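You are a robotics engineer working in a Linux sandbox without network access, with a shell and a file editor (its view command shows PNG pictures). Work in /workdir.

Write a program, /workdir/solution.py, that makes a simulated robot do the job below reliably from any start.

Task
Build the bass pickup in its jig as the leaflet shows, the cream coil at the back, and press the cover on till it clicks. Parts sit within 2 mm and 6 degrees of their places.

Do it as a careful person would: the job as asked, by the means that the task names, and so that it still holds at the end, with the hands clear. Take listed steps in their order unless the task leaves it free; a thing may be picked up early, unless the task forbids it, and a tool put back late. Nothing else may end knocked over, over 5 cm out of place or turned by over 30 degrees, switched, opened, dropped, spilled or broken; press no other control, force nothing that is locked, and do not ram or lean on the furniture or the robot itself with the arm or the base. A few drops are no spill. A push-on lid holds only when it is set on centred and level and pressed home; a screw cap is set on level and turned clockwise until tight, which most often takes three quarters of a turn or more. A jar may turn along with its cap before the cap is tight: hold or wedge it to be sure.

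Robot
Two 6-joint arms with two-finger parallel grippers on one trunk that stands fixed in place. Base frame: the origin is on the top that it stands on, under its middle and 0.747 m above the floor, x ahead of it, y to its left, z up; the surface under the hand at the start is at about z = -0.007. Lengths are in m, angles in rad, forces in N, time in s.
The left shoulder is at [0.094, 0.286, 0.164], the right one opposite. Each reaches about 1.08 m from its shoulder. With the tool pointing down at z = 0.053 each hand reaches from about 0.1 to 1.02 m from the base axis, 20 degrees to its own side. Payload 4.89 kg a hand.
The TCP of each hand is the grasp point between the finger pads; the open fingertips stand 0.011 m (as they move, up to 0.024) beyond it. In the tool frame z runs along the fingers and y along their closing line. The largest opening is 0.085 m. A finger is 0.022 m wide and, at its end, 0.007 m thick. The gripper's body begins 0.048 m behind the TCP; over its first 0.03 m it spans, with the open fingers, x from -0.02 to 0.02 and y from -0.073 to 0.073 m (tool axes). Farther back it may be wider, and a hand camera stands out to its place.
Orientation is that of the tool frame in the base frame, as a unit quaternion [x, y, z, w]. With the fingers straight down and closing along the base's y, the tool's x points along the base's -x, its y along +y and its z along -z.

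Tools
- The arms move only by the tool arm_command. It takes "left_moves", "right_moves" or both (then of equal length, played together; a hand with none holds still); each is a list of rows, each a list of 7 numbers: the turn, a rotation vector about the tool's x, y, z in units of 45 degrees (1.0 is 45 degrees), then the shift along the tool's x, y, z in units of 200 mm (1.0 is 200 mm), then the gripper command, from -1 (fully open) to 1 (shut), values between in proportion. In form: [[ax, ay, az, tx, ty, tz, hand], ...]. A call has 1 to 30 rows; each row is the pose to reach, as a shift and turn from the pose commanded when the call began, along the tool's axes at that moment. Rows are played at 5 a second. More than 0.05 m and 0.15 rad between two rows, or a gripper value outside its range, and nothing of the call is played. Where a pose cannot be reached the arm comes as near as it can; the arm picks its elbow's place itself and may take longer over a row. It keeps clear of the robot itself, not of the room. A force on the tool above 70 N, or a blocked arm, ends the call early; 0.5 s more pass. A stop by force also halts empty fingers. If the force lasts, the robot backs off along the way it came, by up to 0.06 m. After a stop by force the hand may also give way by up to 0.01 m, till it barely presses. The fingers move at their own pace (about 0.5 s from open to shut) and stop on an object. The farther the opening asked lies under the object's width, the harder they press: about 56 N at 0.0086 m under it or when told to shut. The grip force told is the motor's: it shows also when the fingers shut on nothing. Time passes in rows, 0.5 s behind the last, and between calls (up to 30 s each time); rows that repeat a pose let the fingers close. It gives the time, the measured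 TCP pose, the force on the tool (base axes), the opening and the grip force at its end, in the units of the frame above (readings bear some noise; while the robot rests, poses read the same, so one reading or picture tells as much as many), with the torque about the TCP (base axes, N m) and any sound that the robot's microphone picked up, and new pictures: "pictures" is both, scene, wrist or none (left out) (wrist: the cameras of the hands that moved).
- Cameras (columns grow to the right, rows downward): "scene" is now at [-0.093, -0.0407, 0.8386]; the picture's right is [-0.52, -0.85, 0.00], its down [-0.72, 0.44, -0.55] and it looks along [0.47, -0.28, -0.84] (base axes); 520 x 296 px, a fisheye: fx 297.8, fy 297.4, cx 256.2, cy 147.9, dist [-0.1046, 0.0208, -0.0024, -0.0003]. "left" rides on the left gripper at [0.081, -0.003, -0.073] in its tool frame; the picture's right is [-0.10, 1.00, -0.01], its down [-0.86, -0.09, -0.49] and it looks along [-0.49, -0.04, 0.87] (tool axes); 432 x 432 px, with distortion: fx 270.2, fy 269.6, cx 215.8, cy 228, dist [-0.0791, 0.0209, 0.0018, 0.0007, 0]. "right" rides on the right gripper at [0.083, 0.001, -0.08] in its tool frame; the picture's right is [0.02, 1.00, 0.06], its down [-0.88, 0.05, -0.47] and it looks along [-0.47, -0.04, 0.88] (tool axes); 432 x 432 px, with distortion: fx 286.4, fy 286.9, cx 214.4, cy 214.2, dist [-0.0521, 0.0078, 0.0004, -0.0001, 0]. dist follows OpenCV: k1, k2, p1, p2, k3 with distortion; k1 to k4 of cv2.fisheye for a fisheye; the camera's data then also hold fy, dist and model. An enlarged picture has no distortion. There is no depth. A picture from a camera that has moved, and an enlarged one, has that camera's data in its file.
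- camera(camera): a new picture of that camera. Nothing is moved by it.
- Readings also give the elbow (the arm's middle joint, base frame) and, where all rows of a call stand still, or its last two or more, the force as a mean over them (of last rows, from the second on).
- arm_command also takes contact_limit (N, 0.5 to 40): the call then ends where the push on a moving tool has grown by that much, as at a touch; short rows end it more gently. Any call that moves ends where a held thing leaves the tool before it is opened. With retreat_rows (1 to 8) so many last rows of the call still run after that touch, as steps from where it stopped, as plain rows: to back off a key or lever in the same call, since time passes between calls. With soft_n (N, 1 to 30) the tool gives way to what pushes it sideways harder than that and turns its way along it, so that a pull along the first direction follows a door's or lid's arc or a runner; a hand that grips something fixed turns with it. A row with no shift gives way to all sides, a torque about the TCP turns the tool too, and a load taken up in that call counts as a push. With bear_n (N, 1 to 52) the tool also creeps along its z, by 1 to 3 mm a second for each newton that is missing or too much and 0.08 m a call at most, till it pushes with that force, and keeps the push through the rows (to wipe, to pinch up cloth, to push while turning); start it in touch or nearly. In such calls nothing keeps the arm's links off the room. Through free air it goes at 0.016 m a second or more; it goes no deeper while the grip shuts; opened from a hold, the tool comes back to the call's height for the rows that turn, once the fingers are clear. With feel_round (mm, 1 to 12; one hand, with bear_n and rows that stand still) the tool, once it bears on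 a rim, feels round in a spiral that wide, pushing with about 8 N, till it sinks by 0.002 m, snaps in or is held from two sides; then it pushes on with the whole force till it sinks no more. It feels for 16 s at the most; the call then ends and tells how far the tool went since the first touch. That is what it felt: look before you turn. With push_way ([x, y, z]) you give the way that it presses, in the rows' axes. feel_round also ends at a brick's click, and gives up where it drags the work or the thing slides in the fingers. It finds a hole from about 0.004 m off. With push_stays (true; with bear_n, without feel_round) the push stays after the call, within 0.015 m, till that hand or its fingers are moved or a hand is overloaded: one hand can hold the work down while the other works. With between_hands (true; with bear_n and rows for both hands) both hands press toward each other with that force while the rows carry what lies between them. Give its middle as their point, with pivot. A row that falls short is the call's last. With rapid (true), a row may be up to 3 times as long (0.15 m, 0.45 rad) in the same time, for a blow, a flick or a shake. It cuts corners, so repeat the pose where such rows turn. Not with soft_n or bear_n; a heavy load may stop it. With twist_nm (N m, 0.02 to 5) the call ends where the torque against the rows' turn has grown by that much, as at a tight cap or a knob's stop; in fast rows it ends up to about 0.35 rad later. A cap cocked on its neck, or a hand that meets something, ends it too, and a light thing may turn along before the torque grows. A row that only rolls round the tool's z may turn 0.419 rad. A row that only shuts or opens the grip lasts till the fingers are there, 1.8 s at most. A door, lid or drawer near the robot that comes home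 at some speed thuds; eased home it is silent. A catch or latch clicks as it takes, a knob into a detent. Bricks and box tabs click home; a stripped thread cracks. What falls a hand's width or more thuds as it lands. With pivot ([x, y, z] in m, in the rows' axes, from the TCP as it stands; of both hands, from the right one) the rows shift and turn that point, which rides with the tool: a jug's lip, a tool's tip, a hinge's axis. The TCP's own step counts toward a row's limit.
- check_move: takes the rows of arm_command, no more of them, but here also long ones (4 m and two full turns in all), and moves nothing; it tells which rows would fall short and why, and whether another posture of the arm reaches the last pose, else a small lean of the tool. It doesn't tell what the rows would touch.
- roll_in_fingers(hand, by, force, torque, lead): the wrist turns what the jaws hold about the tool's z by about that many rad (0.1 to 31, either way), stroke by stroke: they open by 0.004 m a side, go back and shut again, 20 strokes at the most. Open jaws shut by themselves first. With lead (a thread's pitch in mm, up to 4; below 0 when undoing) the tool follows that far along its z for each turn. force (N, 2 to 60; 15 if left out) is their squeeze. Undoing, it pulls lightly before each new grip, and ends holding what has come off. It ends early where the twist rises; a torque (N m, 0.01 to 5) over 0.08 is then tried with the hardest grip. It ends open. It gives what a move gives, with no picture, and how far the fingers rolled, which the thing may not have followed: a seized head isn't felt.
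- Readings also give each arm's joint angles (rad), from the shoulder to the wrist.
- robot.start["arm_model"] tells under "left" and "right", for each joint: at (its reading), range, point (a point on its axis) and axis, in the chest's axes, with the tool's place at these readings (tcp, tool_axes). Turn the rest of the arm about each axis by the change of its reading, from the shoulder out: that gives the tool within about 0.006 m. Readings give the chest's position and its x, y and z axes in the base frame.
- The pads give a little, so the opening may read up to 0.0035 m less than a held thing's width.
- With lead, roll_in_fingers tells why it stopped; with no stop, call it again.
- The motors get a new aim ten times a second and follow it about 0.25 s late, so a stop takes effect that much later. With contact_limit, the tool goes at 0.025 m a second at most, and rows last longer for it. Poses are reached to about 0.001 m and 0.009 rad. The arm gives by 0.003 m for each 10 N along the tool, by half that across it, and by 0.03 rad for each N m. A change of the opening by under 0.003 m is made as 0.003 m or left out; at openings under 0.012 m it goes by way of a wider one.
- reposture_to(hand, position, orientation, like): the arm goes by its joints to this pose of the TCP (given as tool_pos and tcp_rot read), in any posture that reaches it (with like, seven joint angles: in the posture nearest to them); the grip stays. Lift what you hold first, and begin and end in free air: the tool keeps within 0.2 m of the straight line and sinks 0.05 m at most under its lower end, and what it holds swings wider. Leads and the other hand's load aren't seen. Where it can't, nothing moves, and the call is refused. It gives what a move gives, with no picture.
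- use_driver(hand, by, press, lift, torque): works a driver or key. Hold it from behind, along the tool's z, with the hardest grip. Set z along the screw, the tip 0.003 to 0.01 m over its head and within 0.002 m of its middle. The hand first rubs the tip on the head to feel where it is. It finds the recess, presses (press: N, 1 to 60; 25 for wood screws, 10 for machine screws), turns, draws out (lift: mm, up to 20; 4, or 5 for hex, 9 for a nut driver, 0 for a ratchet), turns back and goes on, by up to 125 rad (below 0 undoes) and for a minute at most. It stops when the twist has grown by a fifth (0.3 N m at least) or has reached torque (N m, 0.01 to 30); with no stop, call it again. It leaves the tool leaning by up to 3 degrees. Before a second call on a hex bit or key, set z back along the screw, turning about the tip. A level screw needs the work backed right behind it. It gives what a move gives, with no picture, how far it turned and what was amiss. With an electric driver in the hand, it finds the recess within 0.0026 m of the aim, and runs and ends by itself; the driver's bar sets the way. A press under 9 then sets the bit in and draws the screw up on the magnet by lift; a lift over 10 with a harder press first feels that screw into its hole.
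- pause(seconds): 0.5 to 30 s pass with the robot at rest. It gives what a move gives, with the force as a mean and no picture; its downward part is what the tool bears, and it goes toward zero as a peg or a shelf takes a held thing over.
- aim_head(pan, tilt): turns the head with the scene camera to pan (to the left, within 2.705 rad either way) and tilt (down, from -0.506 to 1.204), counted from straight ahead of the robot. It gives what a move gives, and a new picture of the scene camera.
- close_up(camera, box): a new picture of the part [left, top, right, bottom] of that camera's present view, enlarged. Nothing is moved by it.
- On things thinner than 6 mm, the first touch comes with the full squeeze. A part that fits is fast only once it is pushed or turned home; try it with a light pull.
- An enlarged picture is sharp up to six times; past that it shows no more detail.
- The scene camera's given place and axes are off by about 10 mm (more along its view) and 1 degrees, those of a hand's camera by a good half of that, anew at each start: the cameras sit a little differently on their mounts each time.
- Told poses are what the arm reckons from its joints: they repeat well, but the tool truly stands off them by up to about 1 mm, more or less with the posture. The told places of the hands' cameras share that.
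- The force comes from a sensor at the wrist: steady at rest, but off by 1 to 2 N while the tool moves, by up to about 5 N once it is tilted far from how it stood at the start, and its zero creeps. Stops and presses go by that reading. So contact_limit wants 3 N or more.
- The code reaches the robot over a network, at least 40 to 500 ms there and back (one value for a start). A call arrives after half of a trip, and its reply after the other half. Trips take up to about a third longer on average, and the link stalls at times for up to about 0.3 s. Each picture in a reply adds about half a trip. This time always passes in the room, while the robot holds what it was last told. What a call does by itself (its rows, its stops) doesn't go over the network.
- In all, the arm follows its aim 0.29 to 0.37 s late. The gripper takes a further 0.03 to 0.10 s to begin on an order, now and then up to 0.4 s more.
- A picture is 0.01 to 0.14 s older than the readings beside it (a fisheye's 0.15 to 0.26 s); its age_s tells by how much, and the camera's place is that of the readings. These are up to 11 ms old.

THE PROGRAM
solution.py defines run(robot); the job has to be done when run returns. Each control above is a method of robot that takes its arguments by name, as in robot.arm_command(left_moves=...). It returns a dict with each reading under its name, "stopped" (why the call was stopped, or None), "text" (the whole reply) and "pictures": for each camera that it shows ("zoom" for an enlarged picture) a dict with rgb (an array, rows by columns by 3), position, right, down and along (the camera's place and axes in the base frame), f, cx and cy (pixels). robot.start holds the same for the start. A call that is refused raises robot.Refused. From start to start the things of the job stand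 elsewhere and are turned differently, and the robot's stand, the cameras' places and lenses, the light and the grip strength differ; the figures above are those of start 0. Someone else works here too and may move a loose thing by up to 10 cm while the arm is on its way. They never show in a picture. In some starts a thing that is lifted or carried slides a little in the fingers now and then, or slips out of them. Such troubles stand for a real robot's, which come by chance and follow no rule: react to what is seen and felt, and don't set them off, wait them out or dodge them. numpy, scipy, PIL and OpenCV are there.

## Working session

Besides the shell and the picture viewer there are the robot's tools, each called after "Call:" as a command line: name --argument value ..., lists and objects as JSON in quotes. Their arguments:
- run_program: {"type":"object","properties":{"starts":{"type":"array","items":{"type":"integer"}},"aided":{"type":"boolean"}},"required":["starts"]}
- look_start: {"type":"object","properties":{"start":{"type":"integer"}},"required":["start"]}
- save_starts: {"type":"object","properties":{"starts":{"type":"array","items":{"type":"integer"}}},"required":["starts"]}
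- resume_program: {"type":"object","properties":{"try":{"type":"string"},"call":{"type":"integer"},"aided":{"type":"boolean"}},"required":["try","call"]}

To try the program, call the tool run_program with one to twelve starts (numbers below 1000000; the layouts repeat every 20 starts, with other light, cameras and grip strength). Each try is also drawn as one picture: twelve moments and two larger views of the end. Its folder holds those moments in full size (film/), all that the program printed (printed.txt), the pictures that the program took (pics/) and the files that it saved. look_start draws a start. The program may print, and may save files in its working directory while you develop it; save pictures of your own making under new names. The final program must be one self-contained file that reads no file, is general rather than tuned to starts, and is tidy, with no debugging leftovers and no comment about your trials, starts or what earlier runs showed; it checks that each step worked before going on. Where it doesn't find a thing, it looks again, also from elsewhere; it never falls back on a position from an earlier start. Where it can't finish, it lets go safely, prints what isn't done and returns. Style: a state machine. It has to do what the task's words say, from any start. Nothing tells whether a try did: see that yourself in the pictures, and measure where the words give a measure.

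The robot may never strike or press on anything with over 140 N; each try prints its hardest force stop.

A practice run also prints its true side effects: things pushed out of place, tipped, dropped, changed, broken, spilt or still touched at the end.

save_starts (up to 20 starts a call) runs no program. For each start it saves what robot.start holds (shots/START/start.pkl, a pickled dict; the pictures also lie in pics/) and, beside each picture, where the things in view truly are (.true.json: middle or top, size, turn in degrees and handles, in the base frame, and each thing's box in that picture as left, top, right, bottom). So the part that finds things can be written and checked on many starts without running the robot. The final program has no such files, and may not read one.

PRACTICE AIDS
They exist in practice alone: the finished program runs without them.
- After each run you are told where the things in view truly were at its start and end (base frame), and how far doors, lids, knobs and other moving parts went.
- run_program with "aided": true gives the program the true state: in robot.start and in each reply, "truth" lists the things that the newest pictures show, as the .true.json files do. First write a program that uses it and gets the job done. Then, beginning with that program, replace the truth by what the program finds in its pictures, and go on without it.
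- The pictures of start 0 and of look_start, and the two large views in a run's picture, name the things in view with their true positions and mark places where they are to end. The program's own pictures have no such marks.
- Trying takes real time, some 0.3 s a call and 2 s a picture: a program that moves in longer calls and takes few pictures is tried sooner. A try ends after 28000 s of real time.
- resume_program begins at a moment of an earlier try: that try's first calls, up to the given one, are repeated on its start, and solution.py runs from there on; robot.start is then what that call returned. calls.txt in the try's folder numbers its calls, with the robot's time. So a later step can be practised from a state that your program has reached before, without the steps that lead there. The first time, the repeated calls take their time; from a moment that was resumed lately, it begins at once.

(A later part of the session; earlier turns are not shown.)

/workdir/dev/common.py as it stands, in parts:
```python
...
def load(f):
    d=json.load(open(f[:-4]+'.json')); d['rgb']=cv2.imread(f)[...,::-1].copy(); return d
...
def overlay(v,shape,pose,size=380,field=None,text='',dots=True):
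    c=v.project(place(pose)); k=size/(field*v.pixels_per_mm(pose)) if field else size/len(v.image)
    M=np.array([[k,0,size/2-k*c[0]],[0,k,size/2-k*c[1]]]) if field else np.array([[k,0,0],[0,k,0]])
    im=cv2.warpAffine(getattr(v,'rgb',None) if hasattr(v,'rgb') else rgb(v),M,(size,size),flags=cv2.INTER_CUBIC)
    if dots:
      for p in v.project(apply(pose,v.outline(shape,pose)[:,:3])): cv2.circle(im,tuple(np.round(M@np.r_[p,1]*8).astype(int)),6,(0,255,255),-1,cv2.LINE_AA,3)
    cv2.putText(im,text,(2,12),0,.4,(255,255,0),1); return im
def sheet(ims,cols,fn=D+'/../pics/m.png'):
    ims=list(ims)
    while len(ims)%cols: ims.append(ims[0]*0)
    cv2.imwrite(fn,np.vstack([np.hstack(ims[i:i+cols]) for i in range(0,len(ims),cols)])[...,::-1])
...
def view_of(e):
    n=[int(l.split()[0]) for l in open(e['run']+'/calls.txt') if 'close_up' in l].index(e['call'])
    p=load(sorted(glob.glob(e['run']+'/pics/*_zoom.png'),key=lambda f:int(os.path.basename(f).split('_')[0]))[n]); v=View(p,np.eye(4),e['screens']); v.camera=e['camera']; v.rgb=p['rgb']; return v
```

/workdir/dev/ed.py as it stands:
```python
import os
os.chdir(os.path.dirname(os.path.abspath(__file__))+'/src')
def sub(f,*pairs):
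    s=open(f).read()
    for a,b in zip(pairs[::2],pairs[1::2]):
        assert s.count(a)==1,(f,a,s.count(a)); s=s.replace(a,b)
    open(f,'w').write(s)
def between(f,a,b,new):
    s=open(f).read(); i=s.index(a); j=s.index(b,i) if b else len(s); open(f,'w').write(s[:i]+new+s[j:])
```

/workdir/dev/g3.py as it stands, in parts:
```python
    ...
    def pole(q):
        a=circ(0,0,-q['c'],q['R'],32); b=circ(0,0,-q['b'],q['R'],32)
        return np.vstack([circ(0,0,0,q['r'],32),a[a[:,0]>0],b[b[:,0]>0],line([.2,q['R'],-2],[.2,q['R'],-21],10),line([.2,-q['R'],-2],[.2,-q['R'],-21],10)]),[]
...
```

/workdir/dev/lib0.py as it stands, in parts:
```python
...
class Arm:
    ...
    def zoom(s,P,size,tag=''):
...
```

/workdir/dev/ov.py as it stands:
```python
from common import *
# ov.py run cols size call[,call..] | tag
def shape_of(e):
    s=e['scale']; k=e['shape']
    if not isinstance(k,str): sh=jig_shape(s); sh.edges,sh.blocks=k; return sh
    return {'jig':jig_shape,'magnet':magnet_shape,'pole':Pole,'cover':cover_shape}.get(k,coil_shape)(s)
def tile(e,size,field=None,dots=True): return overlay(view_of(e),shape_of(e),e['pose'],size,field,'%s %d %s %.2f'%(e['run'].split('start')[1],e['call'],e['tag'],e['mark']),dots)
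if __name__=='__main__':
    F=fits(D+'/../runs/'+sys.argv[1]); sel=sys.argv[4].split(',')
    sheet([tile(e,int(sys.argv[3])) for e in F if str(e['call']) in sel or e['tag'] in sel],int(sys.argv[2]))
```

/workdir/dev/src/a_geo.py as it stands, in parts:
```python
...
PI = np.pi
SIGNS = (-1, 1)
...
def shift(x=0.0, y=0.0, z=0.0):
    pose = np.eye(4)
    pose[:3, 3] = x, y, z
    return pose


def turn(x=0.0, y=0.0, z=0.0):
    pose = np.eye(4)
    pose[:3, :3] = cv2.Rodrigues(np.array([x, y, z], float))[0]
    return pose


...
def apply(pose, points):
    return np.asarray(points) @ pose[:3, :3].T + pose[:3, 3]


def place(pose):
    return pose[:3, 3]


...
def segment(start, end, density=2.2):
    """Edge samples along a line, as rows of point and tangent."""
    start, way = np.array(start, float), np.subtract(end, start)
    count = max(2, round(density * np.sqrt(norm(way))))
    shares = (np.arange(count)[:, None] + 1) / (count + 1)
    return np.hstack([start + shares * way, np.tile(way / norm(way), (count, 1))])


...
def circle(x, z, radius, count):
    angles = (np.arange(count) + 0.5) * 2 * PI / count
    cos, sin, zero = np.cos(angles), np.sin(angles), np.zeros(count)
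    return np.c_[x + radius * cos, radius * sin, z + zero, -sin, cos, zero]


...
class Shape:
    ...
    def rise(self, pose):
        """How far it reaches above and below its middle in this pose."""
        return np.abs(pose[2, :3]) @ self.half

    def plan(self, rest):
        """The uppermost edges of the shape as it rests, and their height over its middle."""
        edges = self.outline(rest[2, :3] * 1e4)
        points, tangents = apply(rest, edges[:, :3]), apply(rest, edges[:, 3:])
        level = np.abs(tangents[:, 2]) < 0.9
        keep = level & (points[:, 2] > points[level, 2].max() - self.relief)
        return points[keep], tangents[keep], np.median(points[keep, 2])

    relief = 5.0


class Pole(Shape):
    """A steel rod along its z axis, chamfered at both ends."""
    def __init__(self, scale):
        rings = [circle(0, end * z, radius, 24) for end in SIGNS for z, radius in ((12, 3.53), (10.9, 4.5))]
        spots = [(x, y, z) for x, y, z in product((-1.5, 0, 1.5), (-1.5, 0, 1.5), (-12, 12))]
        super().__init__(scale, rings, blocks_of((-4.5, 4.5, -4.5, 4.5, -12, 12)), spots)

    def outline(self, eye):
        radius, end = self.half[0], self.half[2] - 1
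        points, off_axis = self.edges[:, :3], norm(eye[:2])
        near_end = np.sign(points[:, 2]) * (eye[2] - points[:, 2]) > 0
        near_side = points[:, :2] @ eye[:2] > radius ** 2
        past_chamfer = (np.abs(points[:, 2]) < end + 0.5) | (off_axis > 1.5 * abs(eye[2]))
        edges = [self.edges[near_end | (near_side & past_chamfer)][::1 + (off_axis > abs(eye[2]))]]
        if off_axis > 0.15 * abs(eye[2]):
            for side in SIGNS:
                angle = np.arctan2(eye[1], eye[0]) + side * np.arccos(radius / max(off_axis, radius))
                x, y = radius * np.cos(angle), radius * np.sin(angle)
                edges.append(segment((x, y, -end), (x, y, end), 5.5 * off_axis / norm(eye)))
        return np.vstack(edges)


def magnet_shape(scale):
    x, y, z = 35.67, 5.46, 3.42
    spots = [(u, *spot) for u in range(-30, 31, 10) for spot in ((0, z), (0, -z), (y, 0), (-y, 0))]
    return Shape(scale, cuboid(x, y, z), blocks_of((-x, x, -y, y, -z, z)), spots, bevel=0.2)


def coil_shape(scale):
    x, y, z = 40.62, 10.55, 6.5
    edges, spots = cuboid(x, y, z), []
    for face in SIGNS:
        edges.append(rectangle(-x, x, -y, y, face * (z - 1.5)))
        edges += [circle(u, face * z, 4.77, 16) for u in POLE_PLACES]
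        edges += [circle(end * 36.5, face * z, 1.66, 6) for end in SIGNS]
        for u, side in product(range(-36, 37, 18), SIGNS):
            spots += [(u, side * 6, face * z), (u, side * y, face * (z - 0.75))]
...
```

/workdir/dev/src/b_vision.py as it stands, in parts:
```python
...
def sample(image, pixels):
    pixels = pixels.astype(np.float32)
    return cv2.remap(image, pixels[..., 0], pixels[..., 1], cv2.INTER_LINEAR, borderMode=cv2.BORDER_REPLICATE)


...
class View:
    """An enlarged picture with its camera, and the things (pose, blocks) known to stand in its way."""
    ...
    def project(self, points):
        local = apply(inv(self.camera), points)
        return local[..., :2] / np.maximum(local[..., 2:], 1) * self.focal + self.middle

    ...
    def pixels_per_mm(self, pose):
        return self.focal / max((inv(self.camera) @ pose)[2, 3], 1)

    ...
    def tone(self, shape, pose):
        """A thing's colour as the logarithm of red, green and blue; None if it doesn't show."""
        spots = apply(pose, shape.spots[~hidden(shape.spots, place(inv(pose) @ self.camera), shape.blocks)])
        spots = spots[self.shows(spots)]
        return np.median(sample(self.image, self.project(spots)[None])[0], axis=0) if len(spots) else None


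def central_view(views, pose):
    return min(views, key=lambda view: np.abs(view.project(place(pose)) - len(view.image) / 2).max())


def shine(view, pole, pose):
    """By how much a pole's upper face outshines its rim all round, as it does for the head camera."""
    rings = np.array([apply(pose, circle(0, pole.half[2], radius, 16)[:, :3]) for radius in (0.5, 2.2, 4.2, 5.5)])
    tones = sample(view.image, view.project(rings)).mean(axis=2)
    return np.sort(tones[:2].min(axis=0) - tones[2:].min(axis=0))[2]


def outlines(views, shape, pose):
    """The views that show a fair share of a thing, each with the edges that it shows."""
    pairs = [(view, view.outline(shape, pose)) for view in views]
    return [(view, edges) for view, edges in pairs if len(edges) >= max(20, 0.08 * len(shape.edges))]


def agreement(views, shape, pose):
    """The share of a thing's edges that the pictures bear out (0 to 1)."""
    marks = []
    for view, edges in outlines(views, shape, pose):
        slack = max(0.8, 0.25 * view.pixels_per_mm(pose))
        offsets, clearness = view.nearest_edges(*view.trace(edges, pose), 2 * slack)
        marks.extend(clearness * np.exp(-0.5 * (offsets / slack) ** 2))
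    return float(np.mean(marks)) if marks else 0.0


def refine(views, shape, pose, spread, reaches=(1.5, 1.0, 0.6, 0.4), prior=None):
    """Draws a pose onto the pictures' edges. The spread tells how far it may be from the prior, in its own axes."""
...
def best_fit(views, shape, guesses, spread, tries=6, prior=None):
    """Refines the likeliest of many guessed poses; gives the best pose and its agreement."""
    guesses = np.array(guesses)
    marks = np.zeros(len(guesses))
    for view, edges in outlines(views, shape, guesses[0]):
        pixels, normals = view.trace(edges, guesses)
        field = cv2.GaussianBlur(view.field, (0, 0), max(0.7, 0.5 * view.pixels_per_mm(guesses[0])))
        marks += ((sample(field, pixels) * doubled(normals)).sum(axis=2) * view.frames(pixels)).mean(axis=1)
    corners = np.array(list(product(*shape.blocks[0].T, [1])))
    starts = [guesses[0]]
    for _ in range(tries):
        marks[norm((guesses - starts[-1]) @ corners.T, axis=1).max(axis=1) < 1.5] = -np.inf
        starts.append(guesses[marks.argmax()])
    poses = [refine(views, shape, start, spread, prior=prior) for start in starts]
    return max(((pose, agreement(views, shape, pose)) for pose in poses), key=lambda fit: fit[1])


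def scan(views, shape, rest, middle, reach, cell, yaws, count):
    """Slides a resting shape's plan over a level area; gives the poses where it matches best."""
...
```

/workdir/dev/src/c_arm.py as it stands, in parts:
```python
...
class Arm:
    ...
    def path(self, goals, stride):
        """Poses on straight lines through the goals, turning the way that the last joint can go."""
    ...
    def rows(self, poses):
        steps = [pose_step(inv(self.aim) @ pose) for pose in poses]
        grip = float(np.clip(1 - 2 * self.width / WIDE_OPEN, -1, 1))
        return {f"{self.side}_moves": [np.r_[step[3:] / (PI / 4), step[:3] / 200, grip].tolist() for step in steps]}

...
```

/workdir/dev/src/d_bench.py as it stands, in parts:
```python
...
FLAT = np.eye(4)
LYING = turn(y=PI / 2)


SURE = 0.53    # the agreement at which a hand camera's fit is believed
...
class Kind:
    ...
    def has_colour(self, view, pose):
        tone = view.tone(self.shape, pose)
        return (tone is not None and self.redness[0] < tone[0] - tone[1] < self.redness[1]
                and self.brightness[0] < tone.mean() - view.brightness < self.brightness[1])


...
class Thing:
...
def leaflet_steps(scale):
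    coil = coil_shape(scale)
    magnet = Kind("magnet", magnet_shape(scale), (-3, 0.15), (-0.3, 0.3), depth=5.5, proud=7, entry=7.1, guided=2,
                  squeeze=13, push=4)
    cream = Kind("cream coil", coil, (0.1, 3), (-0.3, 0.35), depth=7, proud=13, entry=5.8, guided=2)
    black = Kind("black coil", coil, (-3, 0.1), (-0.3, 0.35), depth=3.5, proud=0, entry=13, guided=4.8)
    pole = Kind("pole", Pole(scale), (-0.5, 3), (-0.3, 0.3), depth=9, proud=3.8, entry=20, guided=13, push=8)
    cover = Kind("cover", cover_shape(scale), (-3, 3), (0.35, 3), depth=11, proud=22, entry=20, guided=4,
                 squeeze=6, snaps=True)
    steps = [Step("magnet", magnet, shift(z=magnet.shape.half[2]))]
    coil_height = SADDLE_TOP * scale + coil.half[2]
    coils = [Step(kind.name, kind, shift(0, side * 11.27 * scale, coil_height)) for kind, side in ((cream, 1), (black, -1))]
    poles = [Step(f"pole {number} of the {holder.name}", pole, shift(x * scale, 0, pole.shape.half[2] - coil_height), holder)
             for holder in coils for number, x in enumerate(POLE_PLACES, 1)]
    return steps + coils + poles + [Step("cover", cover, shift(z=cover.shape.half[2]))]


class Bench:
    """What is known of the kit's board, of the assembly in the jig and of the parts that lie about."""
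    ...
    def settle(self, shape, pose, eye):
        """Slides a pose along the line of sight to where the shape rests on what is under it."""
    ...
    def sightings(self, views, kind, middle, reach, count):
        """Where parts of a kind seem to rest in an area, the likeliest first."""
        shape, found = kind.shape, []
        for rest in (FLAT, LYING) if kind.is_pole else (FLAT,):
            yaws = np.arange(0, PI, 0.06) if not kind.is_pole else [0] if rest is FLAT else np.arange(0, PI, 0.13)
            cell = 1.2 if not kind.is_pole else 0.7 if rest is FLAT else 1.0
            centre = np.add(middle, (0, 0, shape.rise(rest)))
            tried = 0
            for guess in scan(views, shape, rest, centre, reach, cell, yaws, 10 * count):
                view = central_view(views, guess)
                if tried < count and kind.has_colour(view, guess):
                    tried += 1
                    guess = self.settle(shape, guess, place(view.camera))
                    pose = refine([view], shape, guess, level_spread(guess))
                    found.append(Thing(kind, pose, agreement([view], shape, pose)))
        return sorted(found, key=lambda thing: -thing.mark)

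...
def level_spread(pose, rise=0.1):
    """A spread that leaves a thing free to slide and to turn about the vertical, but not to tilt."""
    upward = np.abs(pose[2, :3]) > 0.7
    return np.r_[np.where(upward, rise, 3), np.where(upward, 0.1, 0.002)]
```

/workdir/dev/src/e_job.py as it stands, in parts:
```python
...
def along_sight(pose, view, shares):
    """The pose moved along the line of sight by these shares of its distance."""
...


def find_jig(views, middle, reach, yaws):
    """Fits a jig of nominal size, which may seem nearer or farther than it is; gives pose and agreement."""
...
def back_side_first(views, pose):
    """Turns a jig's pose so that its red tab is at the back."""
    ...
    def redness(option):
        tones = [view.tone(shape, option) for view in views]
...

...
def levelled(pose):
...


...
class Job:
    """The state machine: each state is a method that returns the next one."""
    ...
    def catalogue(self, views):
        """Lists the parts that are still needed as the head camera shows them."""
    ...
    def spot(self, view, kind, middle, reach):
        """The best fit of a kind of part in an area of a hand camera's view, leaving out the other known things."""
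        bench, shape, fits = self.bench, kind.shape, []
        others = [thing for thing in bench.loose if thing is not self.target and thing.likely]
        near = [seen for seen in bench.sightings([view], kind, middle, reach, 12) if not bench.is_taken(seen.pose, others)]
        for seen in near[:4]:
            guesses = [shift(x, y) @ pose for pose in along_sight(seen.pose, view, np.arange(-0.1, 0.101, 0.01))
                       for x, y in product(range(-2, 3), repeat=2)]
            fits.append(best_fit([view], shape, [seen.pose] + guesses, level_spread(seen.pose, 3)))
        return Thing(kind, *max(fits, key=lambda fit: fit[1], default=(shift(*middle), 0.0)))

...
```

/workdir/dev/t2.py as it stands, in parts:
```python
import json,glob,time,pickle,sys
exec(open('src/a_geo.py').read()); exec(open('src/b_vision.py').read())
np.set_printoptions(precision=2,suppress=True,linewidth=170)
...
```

View /workdir/pics/m.png

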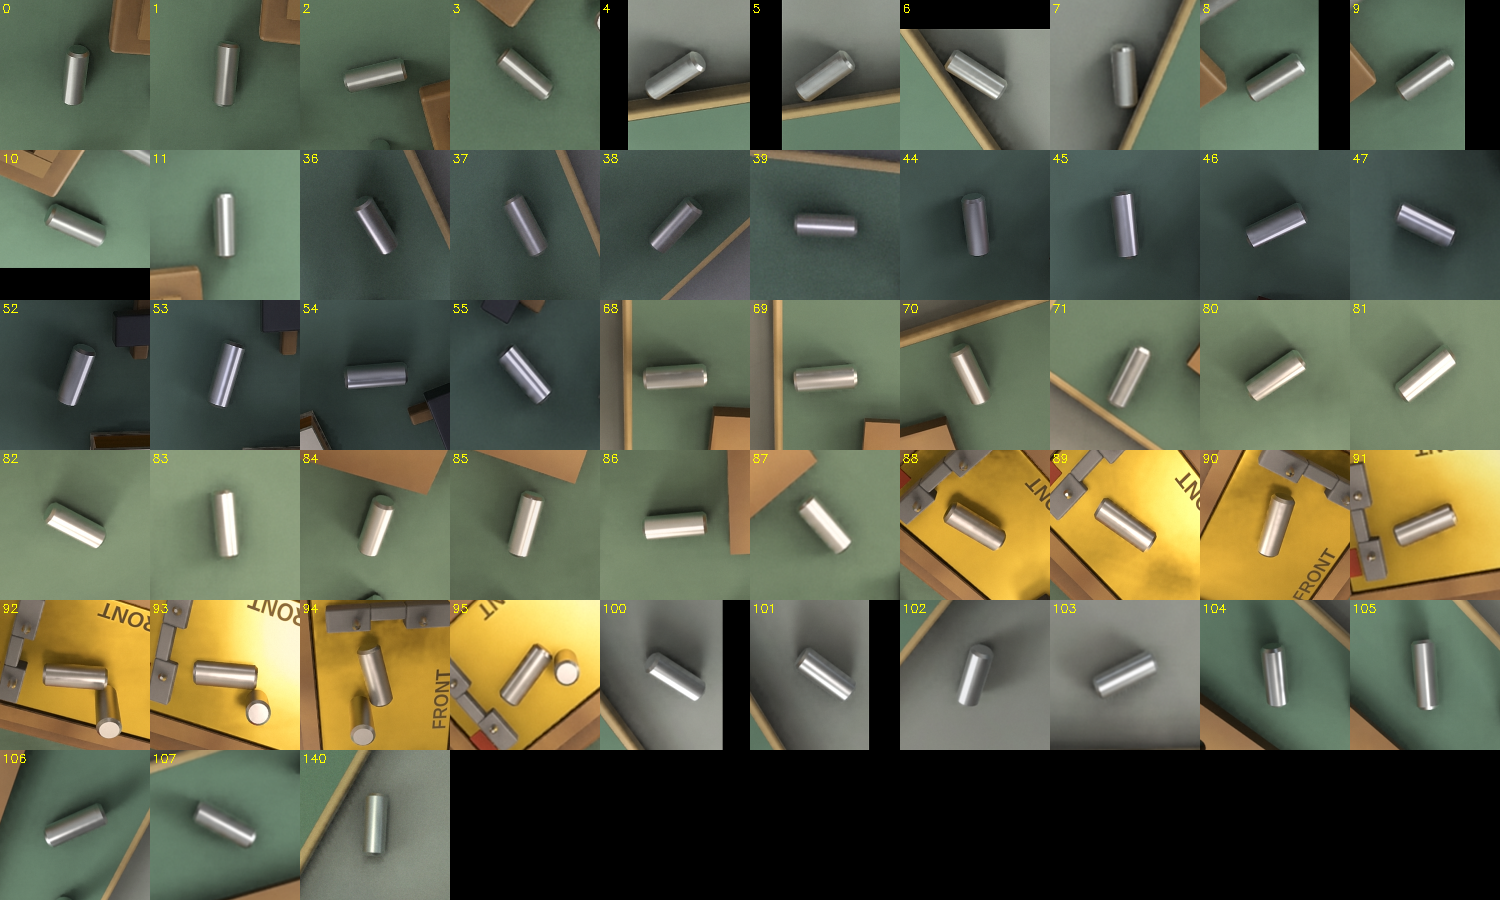

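```bash
cd /workdir/dev && cp -r src /tmp/src_013 && python - <<'EOF'
from ed import *
sub('a_geo.py','''        return np.vstack(edges)


def magnet_shape''','''        return np.vstack(edges)

    def spokes(self, eye, lying):
        """Lines of four points each that lead from its bright middle out over its dark rim."""
        if not lying:
            return np.array([circle(0, self.half[2], radius, 16)[:, :3] for radius in (0.5, 2.2, 4.2, 5.5)])
        across = [[(x, side * y, z) for x, y in ((4, 0), (4, 1), (1, 4.3), (0, 6))]
                  for side, z in product(SIGNS, np.linspace(-9, 9, 5))]
        along = [[(4, y, end * z) for z in (5, 8.5, 12.5, 14.5)] for end, y in product(SIGNS, (-1.5, 0, 1.5))]
        return apply(turn(z=np.arctan2(eye[1], eye[0])), np.swapaxes(across + along, 0, 1))


def is_lying_pole(shape, pose):
    return isinstance(shape, Pole) and abs(pose[2, 2]) < 0.7


def magnet_shape''')
between('b_vision.py','def shine(','def outlines','''def shine(view, pole, pose):
    """By how much a pole's middle outshines its rim, nearly all round."""
    spokes = pole.spokes(place(inv(pose) @ view.camera), is_lying_pole(pole, pose))
    tones = sample(view.image, view.project(apply(pose, spokes))).mean(axis=2)
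    return np.sort(tones[:2].min(axis=0) - tones[2:].min(axis=0))[2]


''')
sub('b_vision.py','''    """The share of a thing's edges that the pictures bear out (0 to 1)."""''','''    """The share of a thing's edges that the pictures bear out (0 to 1). A lying pole is told by its shine as well."""''',
'''        marks.extend(clearness * np.exp(-0.5 * (offsets / slack) ** 2))
''','''        matches = clearness * np.exp(-0.5 * (offsets / slack) ** 2)
        if is_lying_pole(shape, pose):
            matches = 0.5 * matches + 0.15 + np.clip(1.5 * shine(view, shape, pose), -0.15, 0.35)
        marks.extend(matches)
''')
EOF
cat > pb6.py <<'EOF'
from ov import *
cases=pickle.load(open('pc.pkl','rb'))
ims=[];rows=[]
for n,(e,Q,J,s,mid,reach) in enumerate(cases):
    v=view_of(e); j=Job.__new__(Job); j.bench=b=Bench(J,s); j.target=None; k=b.steps[3].kind; sh=k.shape
    t0=time.time(); t=j.spot(v,k,mid,reach); dt=time.time()-t0
    top=lambda p: v.project(place(p)+[0,0,sh.rise(p)*(p[2,2]>.9)])
    d=[norm(top(t.pose)-top(q))/v.pixels_per_mm(q) for q in Q]; i=int(np.argmin(d)); ok=d[i]<2.5 and abs(t.pose[:3,2]@Q[i][:3,2])>.97
    b.loose=[Thing(k,shift(x,y)@p,1) for q in Q for p in along_sight(q,v,(-.1,-.05,0,.05,.1)) for x,y in ((0,0),(4,0),(-4,0),(0,4),(0,-4))]
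    f=j.spot(v,k,mid,60)
    rows.append((n,Q[i][2,2]>.9,ok,d[i],t.mark,f.mark,f.upright))
    if not ok or t.mark<.5: ims.append(overlay(v,sh,t.pose,150,50,'%d T %.2f %.1f'%(n,t.mark,d[i])))
    if f.mark>.44: ims.append(overlay(v,sh,f.pose,150,50,'%d F %.2f'%(n,f.mark)))
R=np.array(rows,float)
for up in (0,1):
    r=R[R[:,1]==up]; print(up,len(r),'ok',r[:,2].sum(),'d',np.percentile(r[:,3],[50,90,100]),'mark',np.percentile(r[:,4],[0,5,20,50]),'false',np.percentile(R[R[:,6]==up,5],[50,90,100]))
print(dt); sheet(ims[:50],10)
EOF
time python pb6.py
```

```text
0 44 ok 32.0 d [ 0.62 35.99 70.24] mark [0.25 0.32 0.38 0.8 ] false [0.34 0.5  0.73]
1 129 ok 128.0 d [ 0.11  0.55 39.85] mark [0.37 0.54 0.7  0.79] false [0.36 0.55 0.87]
0.34954094886779785
real	1m57.185s
user	1m56.485s
sys	0m0.154s
```

View /workdir/pics/m.png

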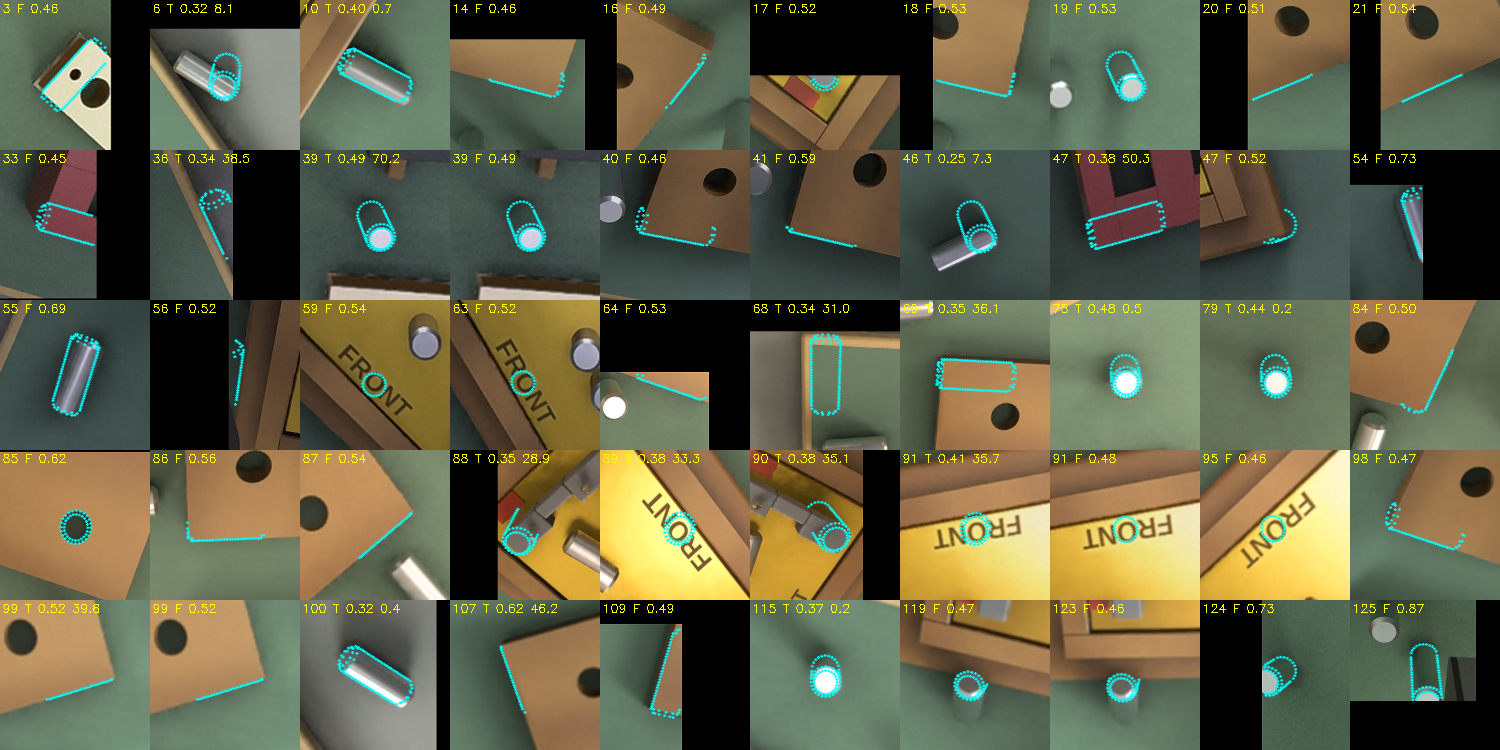

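```bash
cd /workdir/dev && python - <<'EOF'
from ed import *
between('a_geo.py','    def spokes(','def is_lying_pole','''    def plan(self, rest):
        """Lying, it shows streaks of light all along."""
        if rest[2, 2] > 0.7:
            return super().plan(rest)
        radius, _, half = self.half
        lines = [segment((1 - half, y, 0), (half - 1, y, 0)) for y in np.linspace(-radius, radius, 7)]
        lines += [segment((end * half, -radius, 0), (end * half, radius, 0), 5) for end in SIGNS]
        return *np.hsplit(np.vstack(lines), 2), 0.0


''')
sub('a_geo.py','''        spots = [(x, y, z) for x, y, z in product((-1.5, 0, 1.5), (-1.5, 0, 1.5), (-12, 12))]
''','''        spots = list(product((-1.5, 0, 1.5), (-1.5, 0, 1.5), (-12, 12)))
        spots += [(*side, z) for side in ((4.5, 0), (-4.5, 0), (0, 4.5), (0, -4.5)) for z in (-6, 0, 6)]
''')
between('b_vision.py','def shine(','def outlines','''def shine(view, pole, pose):
    """By how much a standing pole's upper face outshines its rim all round, as it does for the head camera."""
    rings = np.array([apply(pose, circle(0, pole.half[2], radius, 16)[:, :3]) for radius in (0.5, 2.2, 4.2, 5.5)])
    tones = sample(view.image, view.project(rings)).mean(axis=2)
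    return np.sort(tones[:2].min(axis=0) - tones[2:].min(axis=0))[2]


def streak(view, poses):
    """For a stack of poses of a lying pole, by how much the light along it outshines its flanks and its ends."""
    eye = place(inv(poses[0]) @ view.camera)
    section = ((0, -6), (1, -4.3), (4, -2), (4.5, 0), (4, 2), (1, 4.3), (0, 6))
    points = [(x, y, z) for z in (-14.5, -12.5, -9, -4.5, 0, 4.5, 9, 12.5, 14.5) for x, y in section]
    points = apply(turn(z=np.arctan2(eye[1], eye[0])), points) @ np.swapaxes(poses[:, :3, :3], 1, 2) + poses[:, None, :3, 3]
    tones = sample(view.image, view.project(points)).mean(axis=2).reshape(len(poses), -1, len(section))
    light = tones[..., 2:-2].max(axis=2)
    flanks = [light[:, 2:-2] - tones[:, 2:-2, rim].min(axis=2) for rim in ([0, 1], [-1, -2])]
    ends = [light[:, inner] - light[:, rim].min(axis=1) for inner, rim in ((2, [0, 1]), (-3, [-1, -2]))]
    return np.min([np.sort(np.hstack(flanks))[:, 2], *ends], axis=0)


''')
sub('b_vision.py',"A lying pole is told by its shine as well.","A lying pole's streak counts too.",
"0.5 * matches + 0.15 + np.clip(1.5 * shine(view, shape, pose), -0.15, 0.35)","0.5 * matches + 0.1 + np.clip(1.5 * streak(view, pose[None]), -0.1, 0.4)",
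'''.mean(axis=1)
    corners''','''.mean(axis=1)
        if is_lying_pole(shape, guesses[0]):
            marks += 2 * streak(view, guesses)
    corners''',
'''    return [(view, edges) for view, edges in pairs if len(edges) >= max(20, 0.08 * len(shape.edges))]''',
'''    least = 36 if is_lying_pole(shape, pose) else max(20, 0.08 * len(shape.edges))
    return [(view, edges) for view, edges in pairs if len(edges) >= least]''')
sub('d_bench.py',"Pole(scale), (-0.5, 3), (-0.3, 0.3)","Pole(scale), (-0.5, 3), (-0.16, 0.16)",
'''                    pose = refine([view], shape, guess, level_spread(guess))
''','''                    if rest is LYING:
                        nearby = guess @ LYING_NUDGES
                        guess = nearby[streak(view, nearby).argmax()]
                    pose = refine([view], shape, guess, level_spread(guess))
''','''LYING = turn(y=PI / 2)

''','''LYING = turn(y=PI / 2)
LYING_NUDGES = np.array([shift(0, y, z) @ turn(x=yaw) for y, z, yaw in product(range(-3, 4), range(-5, 6), (-0.1, 0, 0.1))])''')
sub('e_job.py','''        return Thing(kind, *max(fits, key=lambda fit: fit[1], default''','''        fits = [fit for fit in fits if kind.has_colour(view, fit[0])]
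        return Thing(kind, *max(fits, key=lambda fit: fit[1], default''')
EOF
time python pb6.py
```

```text
0 47 ok 39.0 d [ 0.61 30.16 68.98] mark [0.35 0.37 0.75 0.82] false [0.42 0.6  0.79]
1 126 ok 123.0 d [ 0.09  0.57 30.06] mark [0.39 0.57 0.71 0.79] false [0.34 0.54 0.77]
0.3017733097076416
real	1m47.893s
user	1m47.575s
sys	0m0.154s
```

View /workdir/pics/m.png

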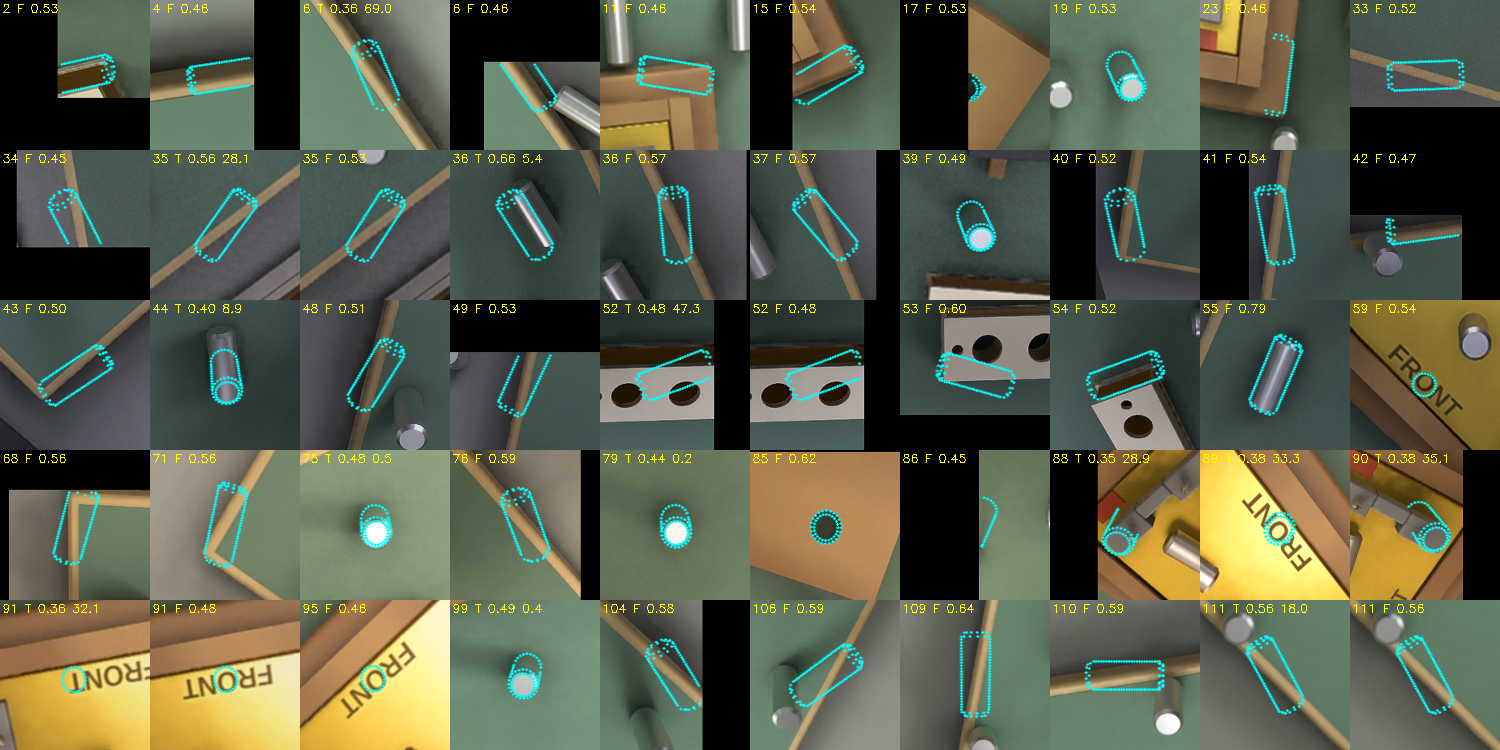

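```bash
cd /workdir/dev && python - <<'EOF'
from ed import *
sub('b_vision.py',"view.project(points)).mean(axis=2).reshape","view.project(points)).min(axis=2).reshape",
"light[:, inner] - light[:, rim].min(axis=1)","light[:, inner] - tones[:, rim].max(axis=2).min(axis=1)",
"0.5 * matches + 0.1 + np.clip(1.5 * streak(view, pose[None]), -0.1, 0.4)","0.5 * matches + np.clip(1.5 * streak(view, pose[None]), 0, 0.45)")
EOF
cat > pb7.py <<'EOF'
from ov import *
cases=pickle.load(open('pc.pkl','rb'))
for n,(e,Q,J,s,mid,reach) in enumerate(cases):
  for q in Q:
    if q[2,2]>.9: continue
    v=view_of(e); b=Bench(J,s); k=b.steps[3].kind; sh=k.shape
    G=scan([v],sh,LYING,mid+[0,0,4.5],reach,1,np.arange(0,PI,.13),120)
    d=[norm(v.project(place(g))-v.project(place(q)))/v.pixels_per_mm(q) for g in G]; i=int(np.argmin(d)); t=v.tone(sh,q)
    g=b.settle(sh,G[i],place(v.camera))
    print(n,'rank',i,'d %.1f'%d[i],'ang %.2f'%np.arccos(min(1,abs(G[i][:3,2]@q[:3,2]))),'dz %.1f'%(g[2,3]-q[2,3]),k.has_colour(v,G[i]),np.array([t[0]-t[1],t[1]-t[2],t.mean()-v.brightness]),streak(v,q[None]),'%.2f'%agreement([v],sh,q))
EOF
python pb7.py
```

```text
0 rank 0 d 2.3 ang 0.05 dz -0.3 True [-0.19  0.17 -0.4 ] [0.74] 0.77
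1 rank 0 d 0.9 ang 0.05 dz -0.3 True [-0.03  0.16 -0.22] [0.53] 0.66
2 rank 0 d 1.0 ang 0.05 dz -0.3 True [-0.03  0.14 -0.27] [0.44] 0.82
3 rank 0 d 0.9 ang 0.05 dz -0.3 True [-0.    0.17 -0.26] [0.72] 0.64
4 rank 0 d 1.2 ang 0.03 dz 1.2 True [-0.03  0.05 -0.08] [0.39] 0.81
5 rank 0 d 0.5 ang 0.03 dz 1.2 True [-0.03  0.06 -0.04] [0.25] 0.70
6 rank 0 d 1.4 ang 0.03 dz 1.2 False [ 0.01  0.08 -0.41] [0.49] 0.72
7 rank 0 d 0.4 ang 0.03 dz 1.2 True [-0.03  0.07 -0.13] [0.31] 0.67
8 rank 1 d 1.6 ang 0.08 dz 0.9 True [-0.17  0.13 -0.03] [0.44] 0.62
8 rank 0 d 1.4 ang 0.06 dz 0.5 True [-0.15  0.13 -0.07] [0.35] 0.64
9 rank 1 d 0.5 ang 0.05 dz 0.9 True [-0.09  0.09  0.02] [0.4] 0.71
9 rank 0 d 0.4 ang 0.07 dz 0.5 True [-0.03  0.05  0.24] [0.61] 0.74
10 rank 1 d 1.0 ang 0.18 dz 0.9 True [-0.19  0.17 -0.2 ] [0.43] 0.76
10 rank 0 d 1.4 ang 0.07 dz 0.5 True [-0.15  0.16 -0.39] [0.38] 0.65
11 rank 1 d 0.8 ang 0.05 dz 0.9 True [-0.08  0.09  0.1 ] [0.66] 0.60
11 rank 0 d 0.3 ang 0.07 dz 0.5 True [-0.05  0.05  0.26] [0.73] 0.65
36 rank 0 d 1.4 ang 0.12 dz -0.1 True [-0.17  0.08 -0.31] [0.86] 0.78
37 rank 0 d 0.7 ang 0.01 dz -0.1 True [-0.13  0.06 -0.25] [0.74] 0.74
38 rank 0 d 0.6 ang 0.01 dz -0.1 True [-0.13  0.06 -0.37] [0.58] 0.78
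39 rank 0 d 0.3 ang 0.12 dz -0.1 True [-0.05 -0.    0.17] [0.67] 0.61
44 rank 0 d 1.8 ang 0.07 dz 0.6 True [-0.17  0.04 -0.12] [0.49] 0.74
45 rank 0 d 0.5 ang 0.07 dz 0.6 True [-0.08  0.02  0.01] [0.99] 0.77
46 rank 0 d 1.2 ang 0.06 dz 0.6 True [-0.09  0.02 -0.1 ] [0.56] 0.72
47 rank 0 d 0.6 ang 0.07 dz 0.6 True [-0.05  0.01 -0.1 ] [1.02] 0.77
52 rank 0 d 1.5 ang 0.05 dz 0.2 True [-0.17  0.04 -0.23] [0.77] 0.76
53 rank 0 d 0.7 ang 0.05 dz 0.2 True [-0.06  0.02 -0.23] [1.05] 0.80
54 rank 0 d 1.4 ang 0.05 dz 0.2 True [-0.05  0.02 -0.1 ] [0.68] 0.83
55 rank 0 d 0.7 ang 0.05 dz 0.2 True [-0.09  0.   -0.19] [1.08] 0.62
68 rank 0 d 1.3 ang 0.02 dz -2.6 True [-0.03  0.14 -0.23] [0.26] 0.66
69 rank 0 d 1.6 ang 0.02 dz -2.6 True [-0.02  0.12 -0.11] [0.55] 0.76
70 rank 0 d 2.1 ang 0.02 dz -2.6 True [-0.01  0.16 -0.25] [0.79] 0.67
71 rank 0 d 1.8 ang 0.02 dz -2.6 True [ 0.05  0.07 -0.04] [0.41] 0.69
80 rank 0 d 1.0 ang 0.07 dz -0.5 True [-0.1   0.19 -0.08] [0.53] 0.78
81 rank 0 d 0.9 ang 0.07 dz -0.5 True [-0.06  0.1   0.19] [0.7] 0.63
82 rank 0 d 1.5 ang 0.06 dz -0.5 True [-0.12  0.21 -0.19] [0.6] 0.79
83 rank 0 d 0.1 ang 0.07 dz -0.5 True [ 0.01  0.18 -0.06] [0.64] 0.59
84 rank 0 d 3.1 ang 0.02 dz 0.3 True [-0.14  0.21 -0.25] [0.47] 0.71
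85 rank 0 d 0.6 ang 0.02 dz 0.3 True [-0.12  0.2  -0.18] [0.82] 0.68
86 rank 0 d 0.6 ang 0.02 dz 0.3 True [ 0.02  0.19 -0.17] [0.72] 0.71
87 rank 0 d 0.6 ang 0.02 dz 0.3 True [-0.01  0.16 -0.15] [0.72] 0.60
88 rank 0 d 5.2 ang 0.18 dz -2.9 False [ 0.21  0.67 -0.51] [1.03] 0.72
89 rank 0 d 0.3 ang 0.05 dz -2.9 False [0.13 0.41 0.19] [0.86] 0.87
90 rank 0 d 1.5 ang 0.05 dz -2.9 False [ 0.19  0.68 -0.59] [1.11] 0.84
91 rank 0 d 1.4 ang 0.05 dz -2.9 False [0.17 0.45 0.24] [0.96] 0.73
92 rank 0 d 2.1 ang 0.06 dz -3.1 False [0.16 0.39 0.06] [0.75] 0.73
93 rank 0 d 0.0 ang 0.06 dz -3.1 False [0.16 0.42 0.1 ] [0.38] 0.83
94 rank 0 d 2.4 ang 0.06 dz -3.1 False [ 0.19  0.72 -0.42] [0.94] 0.81
95 rank 0 d 0.7 ang 0.06 dz -3.1 False [0.18 0.54 0.22] [0.74] 0.79
100 rank 0 d 2.4 ang 0.04 dz 0.7 True [-0.01  0.03 -0.12] [0.18] 0.47
101 rank 0 d 1.4 ang 0.04 dz 0.7 True [-0.01  0.06 -0.08] [0.67] 0.75
102 rank 0 d 2.4 ang 0.04 dz 0.7 True [-0.01  0.03 -0.13] [0.57] 0.69
103 rank 0 d 0.9 ang 0.04 dz 0.7 True [-0.01  0.03 -0.12] [0.48] 0.66
104 rank 0 d 1.5 ang 0.04 dz 0.1 True [-0.19  0.16 -0.5 ] [0.79] 0.77
105 rank 0 d 1.5 ang 0.04 dz 0.1 True [-0.02  0.04  0.18] [0.68] 0.81
106 rank 0 d 1.2 ang 0.04 dz 0.1 True [-0.11  0.11 -0.4 ] [0.38] 0.79
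107 rank 0 d 1.5 ang 0.04 dz 0.1 True [-0.07  0.06  0.05] [0.67] 0.58
140 rank 0 d 1.2 ang 0.04 dz 0.0 True [-0.04  0.1  -0.25] [0.43] 0.66
```

```bash
cd /workdir/dev && python - <<'EOF'
from ed import *
sub('a_geo.py','''        spots += [(*side, z) for side in ((4.5, 0), (-4.5, 0), (0, 4.5), (0, -4.5)) for z in (-6, 0, 6)]
''','')
sub('d_bench.py','''        tone = view.tone(self.shape, pose)
        return (tone is not None and self.redness[0] < tone[0] - tone[1] < self.redness[1]
''','''        """Whether it has its colour there. A lying pole mirrors any."""
        if is_lying_pole(self.shape, pose):
            return True
        tone = view.tone(self.shape, pose)
        return (tone is not None and self.redness[0] < tone[0] - tone[1] < self.redness[1]
                and (np.ptp(tone) < 0.3 or not self.is_pole)
''',"(-0.5, 3), (-0.16, 0.16)","(-0.45, 3), (-0.2, 0.2)")
EOF
time python pb6.py; cat t3.py
```

```text
0 46 ok 41.0 d [ 0.57  2.35 28.87] mark [0.35 0.63 0.69 0.75] false [0.3  0.57 0.79]
1 127 ok 127.0 d [0.1  0.54 1.21] mark [0.37 0.55 0.71 0.79] false [0.28 0.49 0.87]
0.29395604133605957
from common import *
J=pickle.load(open('J.pkl','rb')); M=pickle.load(open('polemarks.pkl','rb'))
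R=[]
for s in J:
    vs=[View(load(f),np.eye(4)) for f in sorted(glob.glob(f'../runs/007_start{s}/pics/*zoom.png'))]
    b=Bench(levelled(J[s]@turn(z=PI)),1.0); k=b.steps[3].kind; sh=k.shape; acc=[]
    for t in b.sightings(vs,k,(290,0,b.board_top),(290,430),80):
        if not t.upright or b.is_taken(t.pose,acc) or place(inv(b.pose)@t.pose)[1]>210: continue
        acc.append(t); p=t.pose
        v=min(vs,key=lambda v:np.abs(v.project(place(p))-260).max())
        top=place(p)+[0,0,12]; c=place(v.camera); hit=(c+(top-c)*(10-c[2])/(top[2]-c[2]))[:2]
        true=np.min(norm(np.array(M[s])[:,:2]*1000-hit,axis=1))<7
        ring=lambda r: sample(v.image,v.project(apply(p,circle(0,12,r,16)[:,:3]))[None])[0].mean(1)
        d=ring(2.2)-np.minimum(ring(4.2),ring(5.5))
        R.append((true,t.mark,np.sort(d)[2],overlay(v,sh,p,78,45,'%d %d'%(t.mark*100,np.sort(d)[2]*100),False)))
f=lambda r:r[1]+min(r[2],.25)
T=sorted([r for r in R if r[0]],key=f); F=sorted([r for r in R if not r[0]],key=lambda r:-f(r))
print(len(T),np.array([f(r) for r in T[:20]]),np.array([f(r) for r in F[:20]]))
sheet([r[3] for r in F[:54]],18)
real	1m57.172s
user	1m57.032s
sys	0m0.091s
```

View /workdir/pics/m.png

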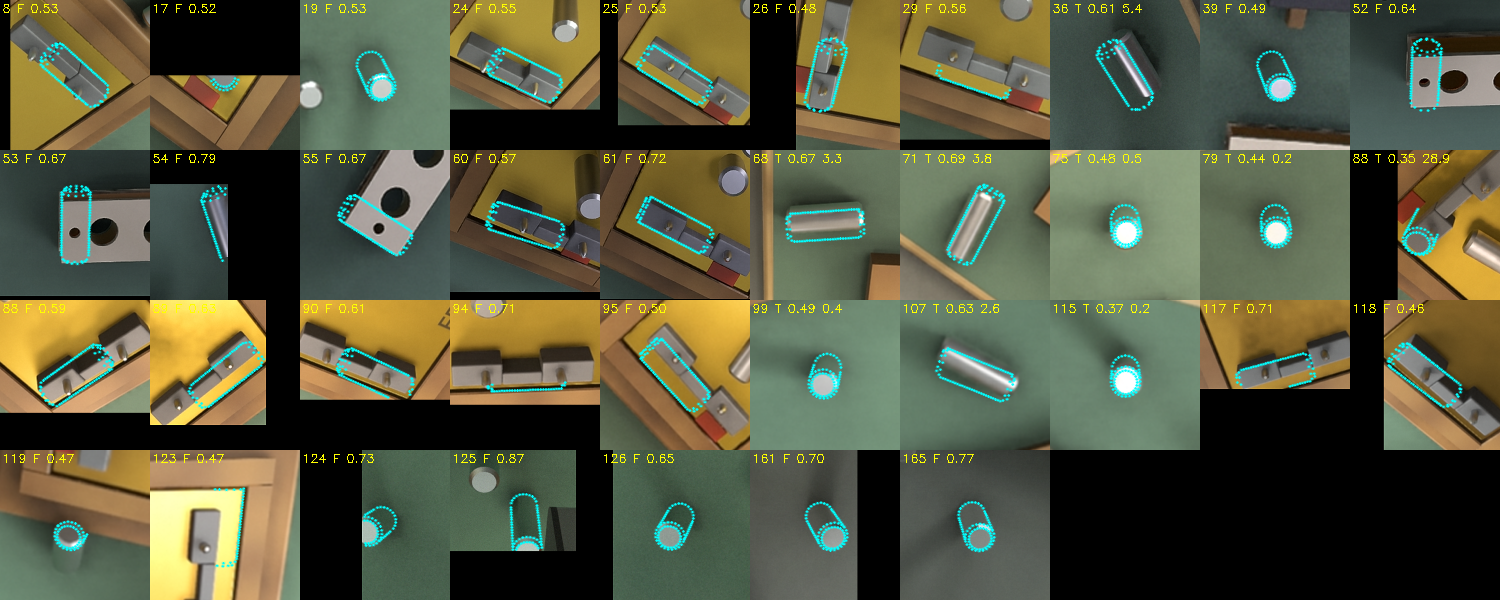

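```bash
cd /workdir/dev && cat > t4.py <<'EOF'
from common import *
J=pickle.load(open('J.pkl','rb'))
ims=[]
def note(*a): pass
import common; common.note=note
for run in [f'007_start{s}' for s in J]+['014_start4','014_start22','014_start26','014_start28','013_start1']:
    fs=sorted(glob.glob(f'../runs/{run}/pics/*zoom.png'),key=lambda f:int(os.path.basename(f).split('_')[0]))
    fs=fs[:6] if '013' in run else fs[-6:]
    vs=[View(load(f),np.eye(4)) for f in fs]
    r,m=find_jig(vs,np.array([300,0,20]),(280,400),np.arange(0,PI,.06)); r=back_side_first(vs,r)
    j=Job.__new__(Job); j.bench=b=Bench(levelled(r),1.0); j.misses=[]; j.head_correction=inv(vs[0].told)@b.pose@inv(r)@vs[0].told
    t0=time.time(); j.catalogue(vs); P=[t for t in b.loose if t.kind.is_pole]
    print(run,'%.0fs'%(time.time()-t0),[round(t.mark,2) for t in b.loose if not t.kind.is_pole],' '.join('%.2f%s'%(t.mark,'' if t.upright else 'L') for t in P))
    row=[overlay(central_view(vs,t.pose),t.kind.shape,t.pose,70,50,'%d%s'%(t.mark*100,'' if t.upright else 'L'),False) for t in P]
    ims+=row+[row[0]*0]*(10-len(row))
sheet(ims,20)
EOF
time python t4.py
```

```text
007_start0 6s [0.84, 0.63, 0.7, 0.67] 0.86 0.78 0.77 0.77 0.73 0.72 0.67 0.67 0.46 0.43
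007_start1 6s [0.92, 0.75, 0.73, 0.76] 0.82 0.80 0.77 0.74 0.73 0.72 0.70 0.65L
007_start2 6s [0.93, 0.76, 0.76, 0.72] 0.82 0.78 0.74 0.74 0.73 0.71 0.70 0.69
007_start3 5s [0.88, 0.73, 0.74, 0.72] 0.80 0.75 0.75 0.72 0.71 0.70 0.55
007_start4 5s [0.87, 0.72, 0.75, 0.76] 0.86 0.85 0.81 0.80 0.77 0.75 0.75 0.73
007_start5 5s [0.9, 0.48, 0.71, 0.75] 0.89 0.78 0.75 0.75 0.74 0.71 0.71 0.55
007_start6 5s [0.93, 0.74, 0.73, 0.72] 0.74 0.74 0.72 0.72 0.70 0.70 0.69 0.63
007_start7 5s [0.93, 0.71, 0.72, 0.74] 0.80 0.78 0.75 0.72 0.70 0.70 0.70 0.66
007_start8 6s [0.93, 0.59, 0.72, 0.77] 0.85 0.79 0.77 0.77 0.74 0.73 0.68 0.68
007_start9 5s [0.94, 0.7, 0.72, 0.75] 0.81 0.80 0.79 0.79 0.77 0.76 0.71 0.68
007_start20 6s [0.86, 0.65, 0.77, 0.62] 0.75 0.75 0.74 0.74 0.73 0.73 0.65 0.64 0.43
007_start21 6s [0.9, 0.78, 0.72, 0.68] 0.84 0.82 0.82 0.81 0.80 0.75 0.74 0.69
014_start4 6s [0.87, 0.7, 0.75, 0.69] 0.85 0.81 0.80 0.77L 0.73 0.72L 0.66 0.65L
014_start22 5s [0.92, 0.7, 0.75, 0.67] 0.83 0.82 0.80 0.80 0.73 0.72L 0.66L 0.66L 0.57 0.48
014_start26 5s [0.93, 0.74, 0.75] 0.80 0.80 0.76 0.75 0.71L 0.69L 0.65L 0.59 0.53L 0.47
014_start28 5s [0.93, 0.72, 0.73, 0.84] 0.85 0.82 0.80 0.79 0.78 0.69L 0.63L 0.49 0.43
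013_start1 6s [0.9, 0.74, 0.74, 0.67] 0.87 0.81 0.77 0.77 0.76 0.76L 0.74 0.72 0.45 0.44
real	2m13.751s
user	2m12.743s
sys	0m2.664s
```

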